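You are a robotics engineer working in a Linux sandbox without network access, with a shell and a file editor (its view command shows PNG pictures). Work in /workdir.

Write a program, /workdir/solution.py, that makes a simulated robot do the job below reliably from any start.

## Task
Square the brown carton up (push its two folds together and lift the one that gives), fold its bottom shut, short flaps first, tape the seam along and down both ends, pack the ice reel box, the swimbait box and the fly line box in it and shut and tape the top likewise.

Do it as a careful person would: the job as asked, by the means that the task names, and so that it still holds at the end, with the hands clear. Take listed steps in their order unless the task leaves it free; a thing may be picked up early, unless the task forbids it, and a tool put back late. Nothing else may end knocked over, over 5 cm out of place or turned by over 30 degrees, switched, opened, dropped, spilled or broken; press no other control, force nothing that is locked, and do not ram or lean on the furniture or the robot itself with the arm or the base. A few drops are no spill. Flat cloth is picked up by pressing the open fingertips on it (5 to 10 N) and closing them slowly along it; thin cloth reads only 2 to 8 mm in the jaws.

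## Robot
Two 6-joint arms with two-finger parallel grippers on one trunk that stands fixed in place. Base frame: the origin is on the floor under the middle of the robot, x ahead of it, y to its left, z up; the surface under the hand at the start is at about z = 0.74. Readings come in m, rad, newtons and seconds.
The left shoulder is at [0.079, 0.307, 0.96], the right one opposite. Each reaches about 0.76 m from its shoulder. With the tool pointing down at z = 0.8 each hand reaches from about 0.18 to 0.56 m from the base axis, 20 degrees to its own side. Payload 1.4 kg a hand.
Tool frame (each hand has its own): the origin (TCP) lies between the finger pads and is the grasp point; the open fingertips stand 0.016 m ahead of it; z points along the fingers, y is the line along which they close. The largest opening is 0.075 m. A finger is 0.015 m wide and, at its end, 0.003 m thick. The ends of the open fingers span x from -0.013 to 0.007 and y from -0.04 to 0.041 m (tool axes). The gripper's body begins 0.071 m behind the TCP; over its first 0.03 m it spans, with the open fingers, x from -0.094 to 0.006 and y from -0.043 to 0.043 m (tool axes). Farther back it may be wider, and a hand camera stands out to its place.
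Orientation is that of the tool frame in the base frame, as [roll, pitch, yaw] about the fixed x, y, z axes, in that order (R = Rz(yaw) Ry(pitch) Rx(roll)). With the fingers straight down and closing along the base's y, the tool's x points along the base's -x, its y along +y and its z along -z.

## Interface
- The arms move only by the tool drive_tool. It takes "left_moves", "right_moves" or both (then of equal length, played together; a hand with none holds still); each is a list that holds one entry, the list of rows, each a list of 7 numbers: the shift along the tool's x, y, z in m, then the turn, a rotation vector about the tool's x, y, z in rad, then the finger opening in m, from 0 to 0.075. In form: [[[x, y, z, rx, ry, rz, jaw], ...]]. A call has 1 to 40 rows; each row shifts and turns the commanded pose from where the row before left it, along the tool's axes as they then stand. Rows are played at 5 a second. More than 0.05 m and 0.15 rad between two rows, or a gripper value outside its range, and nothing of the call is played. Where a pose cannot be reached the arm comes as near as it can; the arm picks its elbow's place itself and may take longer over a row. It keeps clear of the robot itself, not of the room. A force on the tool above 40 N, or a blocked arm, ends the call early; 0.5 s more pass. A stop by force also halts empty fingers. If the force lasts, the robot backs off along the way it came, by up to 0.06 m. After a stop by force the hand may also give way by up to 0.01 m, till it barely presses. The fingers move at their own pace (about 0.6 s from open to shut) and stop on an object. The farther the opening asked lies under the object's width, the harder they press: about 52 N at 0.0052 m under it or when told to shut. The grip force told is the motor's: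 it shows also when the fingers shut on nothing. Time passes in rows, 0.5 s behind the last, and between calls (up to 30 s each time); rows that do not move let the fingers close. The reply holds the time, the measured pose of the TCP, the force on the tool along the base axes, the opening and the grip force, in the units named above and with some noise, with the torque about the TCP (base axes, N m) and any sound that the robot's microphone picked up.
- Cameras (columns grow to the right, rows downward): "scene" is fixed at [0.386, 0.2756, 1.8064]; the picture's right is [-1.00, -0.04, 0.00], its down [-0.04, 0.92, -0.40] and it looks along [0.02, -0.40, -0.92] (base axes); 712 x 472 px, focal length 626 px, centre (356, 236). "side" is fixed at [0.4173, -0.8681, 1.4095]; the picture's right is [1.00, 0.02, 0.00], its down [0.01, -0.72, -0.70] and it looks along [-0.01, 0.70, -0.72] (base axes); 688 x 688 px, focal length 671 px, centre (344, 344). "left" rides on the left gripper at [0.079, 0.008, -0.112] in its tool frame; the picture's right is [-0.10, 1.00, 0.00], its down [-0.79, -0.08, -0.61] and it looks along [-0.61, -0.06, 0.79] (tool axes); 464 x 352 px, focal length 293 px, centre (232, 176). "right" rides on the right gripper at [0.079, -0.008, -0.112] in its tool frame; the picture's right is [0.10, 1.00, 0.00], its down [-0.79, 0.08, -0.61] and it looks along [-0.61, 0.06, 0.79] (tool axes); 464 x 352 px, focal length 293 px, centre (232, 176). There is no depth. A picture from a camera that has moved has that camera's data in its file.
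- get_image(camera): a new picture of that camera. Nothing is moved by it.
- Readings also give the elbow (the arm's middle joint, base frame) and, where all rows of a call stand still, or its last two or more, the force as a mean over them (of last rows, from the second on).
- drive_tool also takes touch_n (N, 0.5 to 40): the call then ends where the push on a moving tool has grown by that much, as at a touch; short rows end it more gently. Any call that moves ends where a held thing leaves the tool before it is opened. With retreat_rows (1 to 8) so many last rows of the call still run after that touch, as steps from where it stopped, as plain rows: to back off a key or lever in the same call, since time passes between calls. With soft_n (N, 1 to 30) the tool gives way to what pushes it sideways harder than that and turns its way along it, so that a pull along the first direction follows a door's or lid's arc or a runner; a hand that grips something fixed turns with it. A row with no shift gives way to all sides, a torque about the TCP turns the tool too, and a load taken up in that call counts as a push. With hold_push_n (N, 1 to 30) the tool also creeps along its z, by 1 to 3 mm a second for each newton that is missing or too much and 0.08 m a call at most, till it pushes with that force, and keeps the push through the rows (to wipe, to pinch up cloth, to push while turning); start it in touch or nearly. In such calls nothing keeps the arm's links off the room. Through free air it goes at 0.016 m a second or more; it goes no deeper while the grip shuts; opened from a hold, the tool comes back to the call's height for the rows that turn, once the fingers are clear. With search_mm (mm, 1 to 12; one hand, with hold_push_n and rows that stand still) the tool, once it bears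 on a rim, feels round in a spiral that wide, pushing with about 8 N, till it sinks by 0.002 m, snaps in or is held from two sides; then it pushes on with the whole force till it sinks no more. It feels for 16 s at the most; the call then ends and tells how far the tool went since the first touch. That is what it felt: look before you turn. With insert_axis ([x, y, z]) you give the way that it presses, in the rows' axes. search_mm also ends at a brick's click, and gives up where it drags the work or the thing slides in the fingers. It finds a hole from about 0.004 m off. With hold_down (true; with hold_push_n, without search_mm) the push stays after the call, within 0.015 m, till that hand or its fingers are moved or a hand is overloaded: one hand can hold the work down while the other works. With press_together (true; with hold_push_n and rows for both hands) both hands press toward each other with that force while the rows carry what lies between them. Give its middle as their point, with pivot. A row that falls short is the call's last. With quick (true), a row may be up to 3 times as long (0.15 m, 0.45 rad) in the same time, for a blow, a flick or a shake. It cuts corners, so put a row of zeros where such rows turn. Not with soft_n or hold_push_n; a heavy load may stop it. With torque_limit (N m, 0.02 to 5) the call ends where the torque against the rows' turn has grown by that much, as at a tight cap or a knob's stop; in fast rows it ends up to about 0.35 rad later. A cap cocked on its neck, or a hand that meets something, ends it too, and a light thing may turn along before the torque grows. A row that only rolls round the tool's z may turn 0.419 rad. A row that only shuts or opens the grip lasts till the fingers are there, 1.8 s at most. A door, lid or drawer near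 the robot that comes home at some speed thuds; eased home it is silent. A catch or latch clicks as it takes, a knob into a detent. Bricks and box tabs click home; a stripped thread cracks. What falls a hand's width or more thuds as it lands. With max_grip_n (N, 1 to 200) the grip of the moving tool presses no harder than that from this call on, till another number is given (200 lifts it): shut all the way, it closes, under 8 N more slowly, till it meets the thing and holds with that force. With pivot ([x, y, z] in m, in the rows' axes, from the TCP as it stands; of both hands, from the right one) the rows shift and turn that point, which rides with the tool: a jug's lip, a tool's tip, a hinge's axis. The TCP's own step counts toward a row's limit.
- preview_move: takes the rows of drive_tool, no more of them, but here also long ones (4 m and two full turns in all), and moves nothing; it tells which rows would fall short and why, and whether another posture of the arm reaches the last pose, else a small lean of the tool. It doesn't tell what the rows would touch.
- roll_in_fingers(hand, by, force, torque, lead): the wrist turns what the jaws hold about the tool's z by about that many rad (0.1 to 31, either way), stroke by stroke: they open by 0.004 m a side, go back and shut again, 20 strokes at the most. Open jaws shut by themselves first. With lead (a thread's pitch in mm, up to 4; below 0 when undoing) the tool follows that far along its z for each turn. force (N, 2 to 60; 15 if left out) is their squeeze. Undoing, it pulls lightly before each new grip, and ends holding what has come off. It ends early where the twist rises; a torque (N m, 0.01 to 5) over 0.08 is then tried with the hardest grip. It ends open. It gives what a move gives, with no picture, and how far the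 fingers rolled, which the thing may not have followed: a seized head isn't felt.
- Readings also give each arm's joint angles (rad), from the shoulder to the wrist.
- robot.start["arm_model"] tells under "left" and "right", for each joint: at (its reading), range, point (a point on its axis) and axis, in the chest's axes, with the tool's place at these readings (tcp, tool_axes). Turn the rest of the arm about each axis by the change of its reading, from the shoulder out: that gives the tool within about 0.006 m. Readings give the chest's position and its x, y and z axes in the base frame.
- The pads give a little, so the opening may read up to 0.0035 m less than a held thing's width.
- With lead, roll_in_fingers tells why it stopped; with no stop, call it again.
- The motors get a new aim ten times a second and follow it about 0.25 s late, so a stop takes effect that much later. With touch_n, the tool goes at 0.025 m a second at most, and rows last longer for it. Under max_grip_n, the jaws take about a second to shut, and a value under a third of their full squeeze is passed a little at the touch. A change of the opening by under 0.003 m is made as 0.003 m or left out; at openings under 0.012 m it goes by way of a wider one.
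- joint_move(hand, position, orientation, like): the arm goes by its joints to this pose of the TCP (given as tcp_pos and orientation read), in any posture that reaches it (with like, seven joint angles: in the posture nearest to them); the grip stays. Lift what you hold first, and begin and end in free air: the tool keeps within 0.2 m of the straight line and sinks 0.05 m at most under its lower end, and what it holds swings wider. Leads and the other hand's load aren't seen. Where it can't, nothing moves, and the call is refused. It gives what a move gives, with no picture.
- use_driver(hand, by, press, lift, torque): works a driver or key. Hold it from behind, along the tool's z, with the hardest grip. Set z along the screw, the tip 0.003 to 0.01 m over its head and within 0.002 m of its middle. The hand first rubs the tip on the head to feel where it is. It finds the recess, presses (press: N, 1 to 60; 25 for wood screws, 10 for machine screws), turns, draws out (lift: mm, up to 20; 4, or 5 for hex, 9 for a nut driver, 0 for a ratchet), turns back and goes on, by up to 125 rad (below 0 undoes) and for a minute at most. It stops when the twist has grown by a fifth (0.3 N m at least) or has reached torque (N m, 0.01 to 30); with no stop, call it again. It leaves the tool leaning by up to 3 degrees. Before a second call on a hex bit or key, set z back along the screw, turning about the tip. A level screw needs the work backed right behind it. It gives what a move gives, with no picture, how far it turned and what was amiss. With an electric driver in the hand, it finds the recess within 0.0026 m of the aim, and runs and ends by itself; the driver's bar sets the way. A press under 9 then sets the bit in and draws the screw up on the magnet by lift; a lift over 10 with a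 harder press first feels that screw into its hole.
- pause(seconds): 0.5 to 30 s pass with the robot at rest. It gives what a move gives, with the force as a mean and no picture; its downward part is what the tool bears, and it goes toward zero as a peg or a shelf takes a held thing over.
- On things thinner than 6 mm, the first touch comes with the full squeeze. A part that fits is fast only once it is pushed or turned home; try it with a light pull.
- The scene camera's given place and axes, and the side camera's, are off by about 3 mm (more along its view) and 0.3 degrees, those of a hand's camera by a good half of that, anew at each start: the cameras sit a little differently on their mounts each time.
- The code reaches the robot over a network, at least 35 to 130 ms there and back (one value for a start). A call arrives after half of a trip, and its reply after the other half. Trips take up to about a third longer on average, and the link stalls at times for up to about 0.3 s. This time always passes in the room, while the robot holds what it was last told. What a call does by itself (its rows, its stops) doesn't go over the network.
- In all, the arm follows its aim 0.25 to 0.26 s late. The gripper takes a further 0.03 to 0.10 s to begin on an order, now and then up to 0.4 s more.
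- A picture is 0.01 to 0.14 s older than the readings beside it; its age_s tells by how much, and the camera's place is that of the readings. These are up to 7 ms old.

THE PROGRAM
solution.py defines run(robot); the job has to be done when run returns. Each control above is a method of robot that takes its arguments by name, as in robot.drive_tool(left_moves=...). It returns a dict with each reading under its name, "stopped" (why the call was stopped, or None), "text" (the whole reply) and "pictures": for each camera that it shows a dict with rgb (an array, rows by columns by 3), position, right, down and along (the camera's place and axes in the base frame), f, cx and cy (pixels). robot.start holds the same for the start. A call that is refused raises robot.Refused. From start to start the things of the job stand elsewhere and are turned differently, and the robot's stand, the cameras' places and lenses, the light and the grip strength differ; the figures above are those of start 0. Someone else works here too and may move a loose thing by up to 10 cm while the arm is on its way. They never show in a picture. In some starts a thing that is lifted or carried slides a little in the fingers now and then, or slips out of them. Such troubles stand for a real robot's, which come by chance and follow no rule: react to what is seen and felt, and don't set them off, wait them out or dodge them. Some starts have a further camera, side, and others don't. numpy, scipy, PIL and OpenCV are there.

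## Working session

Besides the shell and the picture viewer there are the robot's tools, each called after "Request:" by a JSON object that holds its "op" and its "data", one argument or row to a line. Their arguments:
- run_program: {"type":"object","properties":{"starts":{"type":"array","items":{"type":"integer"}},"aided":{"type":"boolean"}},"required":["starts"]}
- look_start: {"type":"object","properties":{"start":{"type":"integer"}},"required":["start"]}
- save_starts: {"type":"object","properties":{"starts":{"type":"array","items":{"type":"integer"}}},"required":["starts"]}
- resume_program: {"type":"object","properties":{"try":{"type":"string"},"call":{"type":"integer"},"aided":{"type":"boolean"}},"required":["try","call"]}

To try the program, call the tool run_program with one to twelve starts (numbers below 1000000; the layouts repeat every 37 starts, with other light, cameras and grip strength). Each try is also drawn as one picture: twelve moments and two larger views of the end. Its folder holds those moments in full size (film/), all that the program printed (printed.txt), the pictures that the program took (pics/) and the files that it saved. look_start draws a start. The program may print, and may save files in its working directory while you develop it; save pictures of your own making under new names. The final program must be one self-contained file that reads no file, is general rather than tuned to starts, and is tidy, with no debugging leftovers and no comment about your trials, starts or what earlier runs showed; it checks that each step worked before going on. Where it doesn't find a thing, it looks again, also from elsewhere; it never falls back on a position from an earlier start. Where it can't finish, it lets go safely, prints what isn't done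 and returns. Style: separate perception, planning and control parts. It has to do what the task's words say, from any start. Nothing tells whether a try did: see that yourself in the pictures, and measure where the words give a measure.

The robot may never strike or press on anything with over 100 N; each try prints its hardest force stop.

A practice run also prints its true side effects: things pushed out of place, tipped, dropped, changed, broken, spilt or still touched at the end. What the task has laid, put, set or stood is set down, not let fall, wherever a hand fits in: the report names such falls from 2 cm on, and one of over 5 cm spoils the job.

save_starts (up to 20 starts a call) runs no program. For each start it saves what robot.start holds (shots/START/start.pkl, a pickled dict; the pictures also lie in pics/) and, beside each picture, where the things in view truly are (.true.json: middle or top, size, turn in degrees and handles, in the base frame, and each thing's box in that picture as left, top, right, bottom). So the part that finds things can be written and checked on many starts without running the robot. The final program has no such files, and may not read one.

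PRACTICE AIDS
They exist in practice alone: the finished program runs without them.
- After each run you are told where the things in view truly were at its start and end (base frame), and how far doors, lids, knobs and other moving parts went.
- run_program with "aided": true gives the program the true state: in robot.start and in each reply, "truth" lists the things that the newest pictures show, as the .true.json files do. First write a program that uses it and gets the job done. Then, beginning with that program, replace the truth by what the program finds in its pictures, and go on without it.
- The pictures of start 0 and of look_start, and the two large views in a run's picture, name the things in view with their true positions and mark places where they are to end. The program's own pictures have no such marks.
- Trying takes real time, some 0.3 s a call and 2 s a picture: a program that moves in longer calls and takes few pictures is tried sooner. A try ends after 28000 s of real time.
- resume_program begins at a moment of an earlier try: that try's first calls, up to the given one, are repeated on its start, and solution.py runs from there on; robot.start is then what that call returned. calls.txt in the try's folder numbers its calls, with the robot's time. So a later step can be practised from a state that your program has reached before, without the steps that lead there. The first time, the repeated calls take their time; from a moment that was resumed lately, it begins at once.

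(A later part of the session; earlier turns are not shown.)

```bash
cd /workdir && ls && wc -l src/*
```

```text
dev
exp
old
pics
runs
shots
solution.py
src
start0
v
   122 src/10_geometry.py
    88 src/20_arm.py
   194 src/22_shapes.py
   107 src/25_clearance.py
   195 src/30_vision.py
   259 src/32_finding.py
   112 src/40_scene.py
    80 src/42_plan_looks.py
   110 src/43_plan_flat.py
   151 src/44_plan_flaps.py
    80 src/45_plan_carry.py
   118 src/46_plan_items.py
    57 src/47_plan_gun.py
   108 src/48_plan_tape.py
    82 src/49_plan_places.py
   159 src/60_rig.py
   131 src/62_lookout.py
   341 src/70_job.py
  2494 total
```

```bash
cd /workdir && cat src/70_job.py
```

```text
# ----------------------------------------------------------------------------------------------
# Control: the job, step by step
# ----------------------------------------------------------------------------------------------

class Job:
    def __init__(self, robot):
        self.scene = Scene()
        self.rig = Rig(robot, self.scene)
        self.lookout = Lookout(self.rig)
        self.squaring_place = self.squaring_worth = self.gun_home = self.gun_stand = None
        self.taped, self.packed = False, {}

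    def steps(self):
        return [("finding the things", self.survey),
                ("making room", self.make_room),
                ("laying the carton straight", self.lay_straight),
                ("squaring the carton up", self.square_up),
                ("standing the carton bottom up", self.stand_up),
                ("folding the bottom's short flaps", self.shut_shorts),
                ("folding the bottom's long flaps", self.shut_longs),
                ("taping the bottom", self.seal),
                ("turning the carton over", self.turn_over),
                *[("packing the " + name, functools.partial(self.pack, name)) for name in PACKING],
                ("folding the top's short flaps", self.shut_shorts),
                ("folding the top's long flaps", self.shut_longs),
                ("taping the top", self.seal),
                ("putting the tape gun back", self.return_gun)]

    def achieve(self, done, act, attempts=4):
        """Act until a check is passed; after a mishap, back out and take stock before going on."""
        for _ in range(attempts):
            try:
                if done():
                    return
                act()
            except Mishap as mishap:
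                print("trying again:", mishap)
                self.recover()
        if not done():
            raise Mishap("too many attempts have failed")

    def recover(self):
        for hand in HANDS:
            self.rig.withdraw(hand)
        self.rig.rest(*HANDS)
        views = self.lookout.views()
        for name in [CARTON, GUN, *ITEMS]:
            if name in self.scene.things:
                self.lookout.locate(name, views)

    def approach(self, name, goals, opening=None):
        """Bring hands to poses near a thing and look again. Gives the small shift that the new look asks for."""
        before = self.scene.things[name].frame
        for hand, goal in goals.items():
            self.rig.travel(hand, goal, opening[hand] if isinstance(opening, dict) else opening)
        now = self.lookout.locate(name, self.lookout.views(*goals)).frame
        distance, angle = gap(before, now)
        if distance > 0.015 or angle > 6 * DEG:
            raise Mishap(f"the {name} is not where it was")
        return now @ inverse(before)

    def survey(self):
        self.lookout.survey()
        self.gun_home = self.scene.things[GUN].frame

    # Boxes

    def take(self, name, hand, grip):
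        rig, box = self.rig, self.scene.things[name]
        tool = self.approach(name, {hand: shifted(box.frame @ grip, HOVER * Z)}, OPEN) @ box.frame @ grip
        rig.follow({hand: [shifted(tool, 0.03 * Z), tool]}, 0.08)
        rig.set_fingers(hand, 0, force=12, rows=6)
        if abs(rig.gap(hand) - width_in(box, grip) + 0.002) > 0.006:
            rig.set_fingers(hand, OPEN)
            raise Mishap(f"the grip has missed the {name}")
        rig.held[hand] = name, grip
        rig.follow({hand: [shifted(tool, 0.025 * Z)]}, 0.08)

    def release(self, hand, opening):
        name, grip = self.rig.held.pop(hand)
        thing = self.scene.things[name]
        self.scene.put(at(thing, self.rig.at(hand) @ inverse(grip)))
        if opening is not None:
            self.rig.set_fingers(hand, opening)

    def transfer(self, name, goals):
        try:
            hand, grip, goal = plan_transfer(self.scene, name, goals)
        except Mishap:
            return self.pull(name)
        self.take(name, hand, grip)
        self.rig.travel(hand, shifted(goal @ grip, 0.025 * Z))
        self.rig.follow({hand: [shifted(goal @ grip, -0.001 * Z)]}, 0.05)
        self.release(hand, OPEN)
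        self.scene.put(at(self.scene.things[name], goal))
        self.rig.follow({hand: [shifted(goal @ grip, HOVER * Z)]})
        self.lookout.locate(name, self.lookout.views(hand))

    def pull(self, name):
        stroke = plan_pull(self.scene, name)
        stroke = stroke.moved(self.approach(name, {stroke.hand: stroke.tools[0]}, 0))
        self.rig.play(stroke, speed=0.06)
        box = self.scene.things[name]
        self.scene.put(at(box, shifted(box.frame, stroke.tools[-1, :3, 3] - stroke.tools[0, :3, 3])))
        self.lookout.inspect(name, [stroke.hand])

    def make_room(self):
        scene = self.scene
        self.squaring_place, self.squaring_worth = plan_squaring_place(scene.without(*ITEMS))
        sweep = between(scene.carton.place() @ FLAT_MIDDLE, self.squaring_place @ FLAT_MIDDLE, np.linspace(0, 1, 6))
        packing = packing_places(scene.without(*ITEMS))[0]
        needed = [WORK_AREA, Block(packing, (0.26, 0.19, 0.3))] + [Block(frame, np.add(FLAT_SIZE, 0.04)) for frame in sweep]

        def is_clear(name):
            box = scene.things[name]
            return min(block.distance(apply(box.frame, box.solids[0].rim(0, 0.02))).min() for block in needed) > -0.012

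        for name in sorted(ITEMS, key=lambda name: -scene.things[name].frame[1, 3]):
            self.achieve(lambda: is_clear(name), lambda: self.transfer(name, parking_spots(scene, name, needed)))

    # The flat carton

    def lay_straight(self):
        def lies_straight():
            place, enough = self.scene.carton.place(), min(0.15, 0.7 * self.squaring_worth)
            distance, angle = gap(place, self.squaring_place)
            return (distance < 0.012 and angle < 3 * DEG or squaring_worths(self.scene, place[None])[0] > enough
                    and stand_up_worth(self.scene, place) > enough)

        self.achieve(lies_straight, self.slide, attempts=7)

    def slide(self):
        carton = self.scene.carton
        strokes, place = plan_slide(self.scene, self.squaring_place)
        shift = self.approach(CARTON, {stroke.hand: stroke.tools[0] for stroke in strokes}, 0)
        self.rig.play(*[stroke.moved(shift) for stroke in strokes], speed=0.06)
        self.scene.put(at(carton, lying(shift @ place, FLAT)))
        self.lookout.locate(CARTON, self.lookout.views(*HANDS))

    def square_up(self):
        self.achieve(lambda: abs(self.scene.carton.lean) < 12 * DEG, self.square)

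    def square(self):
        rig, carton = self.rig, self.scene.carton
        squaring = Squaring(carton.place(), carton.lean + SHUT)
        self.approach(CARTON, squaring.beside(0.035), {"left": 0, "right": OPEN})
        squaring.place = self.scene.carton.place()
        rig.follow({hand: [squaring.beside(0.015)[hand], tool] for hand, tool in squaring.beside(-0.006).items()}, 0.05)
        squaring.levels = {hand: np.clip(apply(rig.at(hand), point)[2] - TABLE, -0.006, 0.004)
                           for hand, point in (("left", TIP), ("right", PAD_EDGE))}
        rig.play(*squaring.lift(), speed=0.05)
        rig.follow({"right": [squaring.steady()]}, 0.04)
        rig.follow({"left": [squaring.prop(0.014, 0.01), squaring.prop(0.09, 0.12)]})
        rig.follow({"right": squaring.overbend()}, 0.04)
        rig.pause(8)
        rig.follow({"right": squaring.release()}, 0.06)
        self.scene.put(Carton(-5 * DEG, frame=lying(squaring.place, 85 * DEG)))
        self.lookout.inspect(CARTON, HANDS)

    # Moving the carton

    def stand_up(self):
        self.achieve(lambda: self.scene.carton.stands(), lambda: self.pinch_carry(*plan_stand_up(self.scene)[1:]))

    def clasp(self, clasp, shift):
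        self.rig.follow({clasp.hand: shift @ clasp.tools}, 0.06)
        self.rig.set_fingers(clasp.hand, clasp.shut, clasp.force, rows=5)
        if self.rig.gap(clasp.hand) < BOARD / 3:
            raise Mishap("the grip has missed the flap")

    def unclasp(self, clasp):
        self.rig.set_fingers(clasp.hand, min(max(clasp.opening, self.rig.gap(clasp.hand) + 0.02), OPEN), rows=3)

    def pinch_carry(self, hand, grip, hover, way):
        rig, carton = self.rig, self.scene.carton
        rig.make_way(hand, way @ grip)
        clasp = Clasp(hand, [carton.frame @ hover, carton.frame @ grip])
        self.clasp(clasp, self.approach(CARTON, {hand: clasp.tools[0]}, clasp.opening))
        rig.follow({hand: way[:-1] @ grip}, 0.08, 0.45)
        rig.follow({hand: way[-1:] @ grip}, 0.04)
        self.unclasp(clasp)
        self.scene.put(at(carton, way[-1]))
        rig.follow({hand: [way[-1] @ hover]})
        self.lookout.inspect(CARTON)

    def bring_to(self, places, distance=0.018, angle=6 * DEG):
        """Slide the standing carton to the first of these poses, or as near to it as the arms can."""
        def is_there():
            self.scene.put(self.scene.carton.rightward())
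            distances, angles = gap(self.scene.carton.frame, goals)
            return np.any((distances < distance) & (angles < angle))

        goals = self.scene.carton.resting(places[:12])
        self.achieve(is_there, lambda: self.pinch_carry(*plan_pinch(self.scene, goals, 0.002)[1:]))

    def turn_over(self):
        self.scene.put(self.scene.carton.other_end())
        self.taped = False
        self.achieve(lambda: self.scene.carton.stands(), self.roll, attempts=6)

    def roll(self):
        self.scene.put(self.scene.carton.rightward())
        strokes, goal = plan_roll(self.scene)
        shift = self.approach(CARTON, {stroke.hand: stroke.tools[0] for stroke in strokes}, OPEN)
        self.rig.play(*[stroke.moved(shift) for stroke in strokes], speed=0.06, spin=0.4)
        self.scene.put(at(self.scene.carton, shift @ goal))
        self.lookout.inspect(CARTON)

    # Flaps

    def shut_shorts(self):
        for index in SHORTS:
            self.achieve(lambda: self.scene.carton.upper[index] > FOLDED, lambda: self.fold(index))
            self.achieve(lambda: self.scene.carton.upper[index] > 82 * DEG, lambda: self.crease(index))

    def shut_longs(self):
        for index in LONGS:
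            self.achieve(lambda: self.scene.carton.upper[index] > 35 * DEG, lambda: self.fold(index))

    def fold(self, index):
        self.bring_to(taping_places(self.scene))
        rig, fold = self.rig, plan_fold(self.scene, index)
        shift = self.approach(CARTON, fold.comes, 0)
        rig.play(*[stroke.moved(shift) for stroke in fold.strokes], speed=0.04, spin=0.4)
        rig.pause(4)
        back = int(SPRINGS_TO * len(fold.strokes[0].tools))
        rig.follow({stroke.hand: shift @ [*stroke.tools[:back - 1:-1], fold.leaves[stroke.hand]] for stroke in fold.strokes}, 0.06)
        self.lookout.inspect_flaps(fold.strokes[0].hand, [index], SPRINGS_TO * BENDS[index])

    def crease(self, index):
        """Folded card springs back, so a short flap is pinched far down against its wall for a while."""
        self.bring_to(taping_places(self.scene))
        clasp = plan_straddle(self.scene, index)
        shift = self.approach(CARTON, {clasp.hand: clasp.tools[0]}, clasp.opening)
        self.clasp(clasp, shift)
        self.rig.pause(9)
        self.unclasp(clasp)
        self.rig.follow({clasp.hand: shift @ clasp.tools[::-1]}, 0.08)
        self.lookout.inspect_flaps(clasp.hand, [index], SHUT)

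    # The tape gun

    def take_gun(self, grip):
        rig, gun = self.rig, self.scene.things[GUN]
        tool = self.approach(GUN, {"right": shifted(gun.frame @ grip, GUN_HOVER * Z)}, GUN_OPENING) @ gun.frame @ grip
        rig.follow({"right": [shifted(tool, 0.03 * Z), tool]}, 0.08, still=1)
        rig.set_fingers("right", 0, rows=5)
        if abs(rig.gap("right") - 0.022) > 0.004:
            rig.set_fingers("right", GUN_OPENING)
            raise Mishap("the grip has missed the " + GUN)
        rig.held["right"] = GUN, grip
        rig.follow({"right": [tool, shifted(tool, 0.03 * Z)]}, 0.06)

    def lay_gun(self, goal):
        rig, tool = self.rig, goal @ self.rig.held["right"][1]
        rig.travel("right", shifted(tool, 0.03 * Z))
        rig.follow({"right": [tool]}, 0.04)
        self.release("right", None)
        rig.follow({"right": [tool]}, 0.04)
        rig.set_fingers("right", GUN_OPENING)
        self.scene.put(at(self.scene.things[GUN], goal))
        rig.follow({"right": [shifted(tool, GUN_HOVER * Z)]})
        self.lookout.locate(GUN, self.lookout.views("right"))

    def shift_gun(self, goals):
        grip, goal = plan_gun_shift(self.scene, goals)
        self.take_gun(grip)
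        self.lay_gun(goal)

    def fetch_gun(self, grip):
        """The grip for taping is mostly out of reach, so the gun is first laid down turned."""
        scene = self.scene
        self.achieve(lambda: gun_worth(scene, scene.things[GUN].frame, grip)[0] > 2 * LEAST,
                     lambda: self.shift_gun(gun_stands(scene, self.gun_home, grip)))
        self.take_gun(grip)

    def return_gun(self):
        def is_home():
            distance, angle = gap(self.scene.things[GUN].frame, self.gun_home)
            return distance < 0.03 and angle < 18 * DEG

        self.achieve(is_home, lambda: self.shift_gun(gun_spots(self.scene, around(self.gun_home, 0.016, 12 * DEG), 0.003)[::5]))
        self.rig.rest(*HANDS)

    # Taping

    def seal(self):
        self.achieve(lambda: self.taped, self.tape)

    def tape(self):
        self.bring_to(taping_places(self.scene))
        rig, taping = self.rig, Taping(self.scene)
        self.fetch_gun(taping.grip)
        rig.travel("right", taping.stroke("start").tools[0])
        shift = self.approach(CARTON, {"left": taping.pressed(0, [OVER_FLAPS], [0]).tools[0]}, OPEN)
        for opening, height, push in ((OPEN, 0.04, 0), (0.06, 0.028, 5), (0.04, 0.013, 10), (HOLD_OPENING, 0, HOLD_PUSH)):
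            rig.openings["left"] = opening
            rig.play(taping.pressed(0, [height], [push]).moved(shift), speed=0.04, still=1)
        self.scene.put(self.scene.carton.folded(range(4), SHUT))
        shift = self.lookout.locate(CARTON, self.lookout.views("left")).frame @ inverse(taping.carton.frame)
        rig.play(taping.stroke("start").moved(shift), speed=0.035)
        rig.play(taping.pressed(0, [0, 0.05], [0, 0]).moved(shift), speed=0.08)
        rig.rest("left")
        rig.play(taping.stroke("seam").moved(shift), speed=0.04)
        rig.travel("left", shift @ taping.pressed(1, [OVER_TOP], [0]).tools[0], HOLD_OPENING)
        rig.play(taping.pressed(1, [0, 0], [0, HOLD_PUSH]).moved(shift), speed=0.05)
        rig.play(taping.stroke("end").moved(shift), speed=0.03)
        rig.play(taping.stroke("cut").moved(shift), speed=0.03, spin=0.25)
        rig.play(taping.pressed(1, [0, OVER_TOP], [0, 0]).moved(shift), speed=0.08)
        rig.rest("left")
        self.lay_gun(gun_stands(self.scene, self.gun_home, taping.grip)[0])
        self.taped = self.lookout.inspect_tape()

    # Packing

    def pack(self, name):
        self.achieve(lambda: name in self.packed, lambda: self.put_in(name), attempts=6)

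    def put_in(self, name):
        rig, scene = self.rig, self.scene
        self.bring_to(packing_places(scene), 0.025, 10 * DEG)
        try:
            _, hand, grip, way = plan_packing(scene, name)
        except Mishap:
            return self.transfer(name, parking_spots(scene, name, []))
        self.take(name, hand, grip)
        shift = self.approach(CARTON, {hand: way[0] @ grip})
        rig.follow({hand: shift @ way @ grip}, 0.06)
        self.release(hand, rig.gap(hand) + 0.008)
        rig.follow({hand: shift @ way[::-1] @ grip}, 0.08)
        box = scene.things[name]
        scene.put(at(box, shift @ way[-1]))
        self.lookout.inspect_flaps(hand)
        box = self.lookout.locate(name, self.lookout.views(hand))
        self.packed[name] = inverse(scene.carton.frame) @ scene.things.pop(name).frame


def run(robot):
    job = Job(robot)
    for name, step in job.steps():
        step()
```

```bash
cd /workdir && cat src/10_geometry.py src/20_arm.py src/22_shapes.py
```

```text
import contextlib
import copy
import functools
import itertools

import cv2
import numpy as np
from scipy import ndimage
from scipy.spatial import ConvexHull
from scipy.spatial.transform import Rotation

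# ----------------------------------------------------------------------------------------------
# Geometry: poses are 4 x 4 matrices in the base frame (or stacks of them), lengths in m, angles in rad
# ----------------------------------------------------------------------------------------------

X, Y, Z = np.eye(3)
DEG = np.pi / 180
HANDS = ("left", "right")
SIDE = {"left": 1.0, "right": -1.0}
OTHER = {"left": "right", "right": "left"}


def vec(*values):
    return np.array(values, float)


def unit(v):
    return v / np.linalg.norm(v, axis=-1, keepdims=True)


def dot(a, b):
    return np.sum(a * b, axis=-1)


def cross(a, b):
    return a[..., [1, 2, 0]] * b[..., [2, 0, 1]] - a[..., [2, 0, 1]] * b[..., [1, 2, 0]]


def wrap(angle, period=2 * np.pi):
    return (angle + period / 2) % period - period / 2


def swung(first, second, angle):
    """The direction that lies so far from the first toward the second, which is square to it."""
    angle = np.asarray(angle)[..., None]
    return np.cos(angle) * first + np.sin(angle) * second


def heading(direction):
    return np.arctan2(direction[..., 1], direction[..., 0])


def rot(rotvec):
    rotvec = np.asarray(rotvec, float)
    if rotvec.ndim == 1:
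        return cv2.Rodrigues(rotvec)[0]
    return Rotation.from_rotvec(rotvec.reshape(-1, 3)).as_matrix().reshape(rotvec.shape + (3,))


def rotvec_of(matrix):
    return Rotation.from_matrix(matrix[:3, :3]).as_rotvec()


def pose(position=(0, 0, 0), axes=np.eye(3)):
    result = np.zeros(np.broadcast_shapes(np.shape(position)[:-1], axes.shape[:-2]) + (4, 4))
    result[..., :3, :3], result[..., :3, 3], result[..., 3, 3] = axes, position, 1
    return result


def upright(position, yaw):
    return pose(position, rot(np.asarray(yaw)[..., None] * Z))


def inverse(frame):
    axes = np.swapaxes(frame[..., :3, :3], -1, -2)
    return pose(-dot(axes, frame[..., None, :3, 3]), axes)


def apply(frame, points):
    """One point, or rows of points, carried from a frame (or from each of a stack) into its parent."""
    points = np.asarray(points, float)
    origin = frame[..., :3, 3] if points.ndim == 1 else frame[..., None, :3, 3]
    return points @ np.swapaxes(frame[..., :3, :3], -1, -2) + origin


def shifted(frame, by):
    return pose(frame[..., :3, 3] + by, frame[..., :3, :3])


def turned(frame, rotvec, about):
    return pose(about, rot(rotvec)) @ shifted(frame, -np.asarray(about))


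def between(first, second, share):
    share = np.asarray(share)[..., None]
    turn = rotvec_of(first[:3, :3].T @ second[:3, :3])
    return pose(first[:3, 3] + share * (second[:3, 3] - first[:3, 3]), first[:3, :3] @ rot(share * turn))


def gap(first, second):
    """Distance and angle between two poses."""
    cosine = (np.sum(first[..., :3, :3] * second[..., :3, :3], axis=(-1, -2)) - 1) / 2
    return np.linalg.norm(second[..., :3, 3] - first[..., :3, 3], axis=-1), np.arccos(np.clip(cosine, -1, 1))


def tool_axes(along, toward_camera):
    """Tool orientation with the fingers along one direction and the tool's x nearest to another."""
    y = unit(cross(along, toward_camera))
    z = np.broadcast_to(unit(along), y.shape)
    return np.stack([cross(y, z), y, z], axis=-1)


def placed(point, axes, at):
    """The pose with these axes that brings one of its own points to a place."""
    return pose(at - dot(axes, np.asarray(point)[..., None, :]), axes)


def grid(*ranges):
    """All combinations of the values, as one flat array for each range."""
    return [values.ravel() for values in np.meshgrid(*ranges, indexing="ij")]


# ----------------------------------------------------------------------------------------------
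# The arm's kinematics
# ----------------------------------------------------------------------------------------------

ARM_BASE = {"left": vec(0.06, 0.3, 0.96), "right": vec(0.06, -0.3, 0.96)}
SHOULDER_OFFSET, UPPER_ARM, FOREARM, FOREARM_BEND, WRIST_LINK = 0.02, 0.264, 0.2522, 0.2403, 0.074
WRIST_IN_TOOL = vec(-0.044, 0, -0.1663)
TIP = vec(-0.003, 0, 0.016)
JOINT_LOW = vec(-2.58, -1.535, 0.30, -1.535, -1.535, -2.059)
JOINT_HIGH = vec(2.58, 2.059, 3.054, 1.535, 1.535, 2.059)
SERVO_GIVE = 1 / vec(320, 400, 300, 15, 15, 15)
LINK_GIVE = vec(1.5, 1.7, 0.7, 8, 8, 8) / 1000
LINK_MASSES = vec(1.0, 1.0, 0.35, 0.35, 0.6)


def arm_posture(hand, tool):
    """Joint angles (yaw, shoulder, elbow, wrist pitch, wrist yaw, roll) and the arm's corner points."""
    centre = apply(tool, WRIST_IN_TOOL)
    yaw = heading(centre - ARM_BASE[hand])
    out = swung(X, Y, yaw)
    along = tool[..., :3, 2]
    pitch = np.arctan2(dot(along, out), along[..., 2]) % (2 * np.pi)
    link, axis = swung(Z, out, pitch), swung(Z, out, pitch - np.pi / 2)
    wrist_yaw = np.arctan2(dot(cross(link, along), axis), dot(link, along))
    roll = np.arctan2(dot(tool[..., :3, 1], axis), -dot(tool[..., :3, 0], axis))
    shoulder = ARM_BASE[hand] + SHOULDER_OFFSET * out
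    wrist = centre - WRIST_LINK * link
    span = wrist - shoulder
    cosine = (dot(span, span) - UPPER_ARM ** 2 - FOREARM ** 2) / (2 * UPPER_ARM * FOREARM)
    bend = np.arccos(np.clip(cosine, -1, 1))
    lift = np.arctan2(dot(span, out), span[..., 2]) - np.arctan2(FOREARM * np.sin(bend),
                                                                 UPPER_ARM + FOREARM * np.cos(bend))
    elbow = shoulder + UPPER_ARM * swung(Z, out, lift)
    bend = bend + FOREARM_BEND
    joints = [yaw, lift, bend - 2 * np.maximum(cosine - 1, 0), pitch - lift - bend, wrist_yaw, roll]
    return np.stack(joints, axis=-1), (shoulder, elbow, wrist, centre)


def reach_margin(hand, tool):
    """How far the nearest joint is from its end; below zero where the pose is out of reach."""
    joints = arm_posture(hand, tool)[0]
    return np.minimum(joints - JOINT_LOW, JOINT_HIGH - joints).min(axis=-1)


def arm_forward(hand, joints):
    """Tool pose for these joint angles, with a point on each joint's axis and the axes."""
    yaw, lift, bend, wrist_pitch, wrist_yaw, roll = np.moveaxis(joints, -1, 0)
    out = swung(X, Y, yaw)
    across = cross(Z, out)
    pitch = lift + bend + wrist_pitch
    link, axis = swung(Z, out, pitch), swung(Z, out, pitch - np.pi / 2)
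    shoulder = ARM_BASE[hand] + SHOULDER_OFFSET * out
    elbow = shoulder + UPPER_ARM * swung(Z, out, lift)
    wrist = elbow + FOREARM * swung(Z, out, lift + bend - FOREARM_BEND)
    centre = wrist + WRIST_LINK * link
    along = swung(link, cross(axis, link), wrist_yaw)
    axes = tool_axes(along, swung(-axis, cross(axis, along), roll))
    points = np.stack([shoulder - SHOULDER_OFFSET * out, shoulder, elbow, wrist, centre, centre], axis=-2)
    turns = np.stack([Z + 0 * out, across, across, across, axis, along], axis=-2)
    return placed(WRIST_IN_TOOL, axes, centre), points, turns


def joint_torques(hand, tool, force, point=TIP):
    _, points, turns = arm_forward(hand, arm_posture(hand, tool)[0])
    return dot(cross(turns, apply(tool, point)[..., None, :] - points), np.asarray(force)[..., None, :])


def bent(hand, tool, change):
    """The tool's pose after small changes of the joint angles."""
    return arm_forward(hand, arm_posture(hand, tool)[0] + change)[0]


def pressing(hand, tool, force, point=TIP):
    """The pose to command so that the soft arm holds the tool here while its point pushes with a force."""
    return bent(hand, tool, joint_torques(hand, tool, force, point) * (SERVO_GIVE + LINK_GIVE))


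def sag(hand, tool):
    """How far the arm's own weight bends each joint, unseen by the motors."""
    _, points, turns = arm_forward(hand, arm_posture(hand, tool)[0])
    shoulder, elbow, wrist, centre = np.moveaxis(points, -2, 0)[1:5]
    middles = [(shoulder + elbow) / 2, (elbow + wrist) / 2, 0.3 * wrist + 0.7 * centre, centre,
               apply(tool, (-0.044, 0, -0.09))]
    torques = sum(-9.81 * mass * cross(turns, middle[..., None, :] - points)[..., 2] * (np.arange(6) < link + 2)
                  for link, (mass, middle) in enumerate(zip(LINK_MASSES, middles)))
    return torques * LINK_GIVE


# ----------------------------------------------------------------------------------------------
# Shapes of the things. A carton's frame lies amid its walls, x along the seam, z toward the end at work
# ----------------------------------------------------------------------------------------------

TABLE = 0.74
BOARD, FLAP = 0.0035, 0.0764
INSIDE = vec(0.22, 0.15)
SIDES = (X, -X, Y, -Y)
SHORTS, LONGS = (0, 1), (2, 3)
SHUT = np.pi / 2
LID = 0.0524
FLAT = 2 * DEG
CARTON, GUN, LEAFLET = "brown carton", "tape gun", "leaflet"
ITEMS = {"ice reel box": ("blue", (0.085, 0.056, 0.04)),
         "fly line box": ("yellow", (0.09, 0.052, 0.035)),
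         "swimbait box": ("green", (0.125, 0.045, 0.03))}
HANDLE, ROLL, ROLLER = vec(-0.091, -0.017, 0), vec(0.036, 0.0085, 0), vec(0.1415, -0.0505, 0)
ROLLER_RADIUS, GUN_WEIGHT, GUN_WEIGHT_POINT = 0.012, 4.0, vec(0.02, 0, 0)
GUN_PROPPED = []
CORNERS = np.column_stack(grid(*[[-1, 1]] * 3))


class Block:
    """A box."""

    def __init__(self, frame, size):
        self.frame, self.half = frame, np.asarray(size, float) / 2

    def corners(self):
        return apply(self.frame, CORNERS * self.half)

    def local(self, points):
        return (points - self.frame[:3, 3]) @ self.frame[:3, :3]

    def distance(self, points):
        beyond = np.abs(self.local(points)) - self.half
        outside = np.maximum(beyond, 0)
        return np.sqrt(dot(outside, outside)) + np.minimum(beyond.max(axis=-1), 0)

    def hides(self, eye, points):
        """Whether the box lies between the eye and each point."""
        start, way = self.local(eye), self.local(points) - self.local(eye) + 1e-12
        first, second = (-self.half - start) / way, (self.half - start) / way
        enters, leaves = np.minimum(first, second).max(axis=-1), np.maximum(first, second).min(axis=-1)
        return (enters < leaves) & (enters < 1) & (leaves > 0)

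    def balls(self, pitch=0.04):
        """Balls that fill the box."""
        radius = min(self.half.min(), pitch / 2)
        ticks = [np.linspace(radius - h, h - radius, int(np.ceil(2 * (h - radius) / pitch)) + 1) for h in self.half]
        points = np.column_stack(grid(*ticks))
        return np.column_stack([apply(self.frame, points), np.full(len(points), radius)])

    def rim(self, inset, pitch):
        """Points a little within the box's edges."""
        half = np.maximum(self.half - inset, 0)
        points = np.column_stack(grid(*[np.linspace(-h, h, int(np.ceil(2 * h / pitch)) + 1) for h in half]))
        return apply(self.frame, points[np.isclose(np.abs(points), half).sum(axis=1) >= 2])


def moved(frame, blocks, grown=0.0):
    return [Block(frame @ block.frame, 2 * (block.half + grown)) for block in blocks]


def disc(middle, radius, height, strips=6):
    size = 2 * radius * np.cos(np.pi / 2 / strips), 2 * radius * np.sin(np.pi / 2 / strips), height
    return [Block(upright(middle, np.pi * k / strips), size) for k in range(strips)]


def crease(side):
    """The middle of the upper crease of the wall that faces this way."""
    return side * (np.append(INSIDE, 0) + BOARD) / 2 + Z * (0.0467 if side[0] else 0.0506)


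def span(side):
    return INSIDE[1] if side[0] else INSIDE[0]


def wall(side):
    return Block(pose(crease(side) * (1, 1, 0), np.column_stack([Z, cross(side, Z), side])),
                 (2 * crease(side)[2], span(side), BOARD))


def flap(side, angle, end=1):
    """A flap of the upper (1) or lower (-1) end; its x runs out from the crease and its z faces outward."""
    out, face = swung(end * Z, -side, angle), swung(side, end * Z, angle)
    return Block(pose(crease(side) * (1, 1, end) + out * FLAP / 2, np.column_stack([out, cross(face, out), face])),
                 (FLAP, span(side) - 2 * BOARD, BOARD))


def lying(place, opened):
    """The frame of a carton that lies on a long wall at this place, whose x runs to the fold that lifts."""
    height = BOARD + INSIDE[1] / 2 * np.sin(opened)
    return place @ pose(height * Z + INSIDE[1] / 2 * np.cos(opened) * X, np.column_stack([X, Z, -Y]))


class Thing:
    """Something on the table: coloured parts to know it by, solid blocks to keep clear of, and its pose."""

    def __init__(self, name, parts, solids):
        self.name, self.parts, self.solids = name, parts, solids
        self.frame = None

    def blocks(self, grown=0.0):
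        return [] if self.frame is None else moved(self.frame, self.solids, grown)

    def corners(self):
        return np.vstack([block.corners() for block in self.solids])

    def load(self, grip):
        """The thing as balls in the frame of the tool that holds it so."""
        return np.vstack([block.balls(0.03) for block in moved(inverse(grip), self.solids)])

    def resting(self, frames):
        """These poses, raised or lowered onto the table."""
        return shifted(frames, (TABLE - apply(frames, self.corners())[..., 2].min(axis=-1))[..., None] * Z)


class Carton(Thing):
    """Four walls that may lean, with flaps at both ends; their angles are in the order of SIDES."""

    def __init__(self, lean=FLAT - SHUT, upper=(0, 0, 0, 0), lower=(0, 0, 0, 0), frame=None):
        self.lean, self.upper, self.lower = lean, vec(*upper), vec(*lower)
        hinge = -INSIDE[1] / 2 * Y
        skew = INSIDE[1] * (swung(Y, -X, lean) - Y)
        self.seats = [shifted(turned(pose(), lean * Z, hinge + side * INSIDE[0] / 2), -skew / 2) if side[0]
                      else pose(skew * side[1] / 2) for side in SIDES]
        solids = [moved(seat, [wall(side), flap(side, high), flap(side, low, -1)])
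                  for seat, side, high, low in zip(self.seats, SIDES, upper, lower)]
        super().__init__(CARTON, {"card": sum(solids, [])}, sum(solids, []))
        self.frame = frame

    def changed(self, **changes):
        return Carton(**{"lean": self.lean, "upper": self.upper, "lower": self.lower, "frame": self.frame, **changes})

    def folded(self, flaps, angle):
        return self.changed(upper=np.where(np.isin(range(4), flaps), angle, self.upper))

    def seat(self, index):
        """The frame in which one wall and its flaps lie as they would in a square carton."""
        return self.frame @ self.seats[index]

    def without_flap(self, index):
        return [block for k, block in enumerate(self.blocks()) if k != 3 * index + 1]

    def hull(self):
        low, high = self.corners().min(axis=0), self.corners().max(axis=0)
        return Block(self.frame @ pose((low + high) / 2), high - low)

    def place(self):
        """Where the lower wall of a lying carton is."""
        return self.frame @ inverse(lying(pose(), self.lean + SHUT))

    def is_flat(self):
        return self.lean < 2 * FLAT - SHUT

    def stands(self):
        return self.frame[2, 2] > 0.7

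    def half_turned(self):
        """The same carton, described with its x and y reversed."""
        order = [1, 0, 3, 2]
        return Carton(self.lean, self.upper[order], self.lower[order], self.frame @ pose(axes=rot(np.pi * Z)))

    def rightward(self):
        """The same carton, described with its x toward the robot's right."""
        return self.half_turned() if self.frame[1, 0] > 0 else self

    def other_end(self):
        """The same carton, described with the other end as the one at work."""
        order = [0, 1, 3, 2]
        return Carton(-self.lean, self.lower[order], self.upper[order], self.frame @ pose(axes=rot(np.pi * X)))


def item(name):
    colour, size = ITEMS[name]
    return Thing(name, {colour: [Block(pose(), size)]}, [Block(pose(), size)])


def tape_gun():
    """Its x runs from the handle to the nose; it lies on its steel plate, with z up."""
    handle = Block(pose(HANDLE), (0.125, 0.022, 0.032))
    nose = Block(pose((0.1215, -0.035, 0)), (0.064, 0.055, 0.058))
    return Thing(GUN, {"red": [handle] + disc(ROLL + 0.0225 * Z, 0.0375, 0.003)},
                 [handle, nose] + disc(ROLL, 0.054, 0.058, strips=3))


def leaflet():
    """A board that leans back from its lower edge, with a stand behind it."""
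    up = swung(Z, X, 24 * DEG)
    board = Block(pose(0.1475 * up, np.column_stack([up, Y, cross(up, Y)])), (0.295, 0.42, 0.002))
    return Thing(LEAFLET, {"paper": [board]}, [board, Block(pose((0.145, 0, 0.1)), (0.11, 0.42, 0.2))])
```

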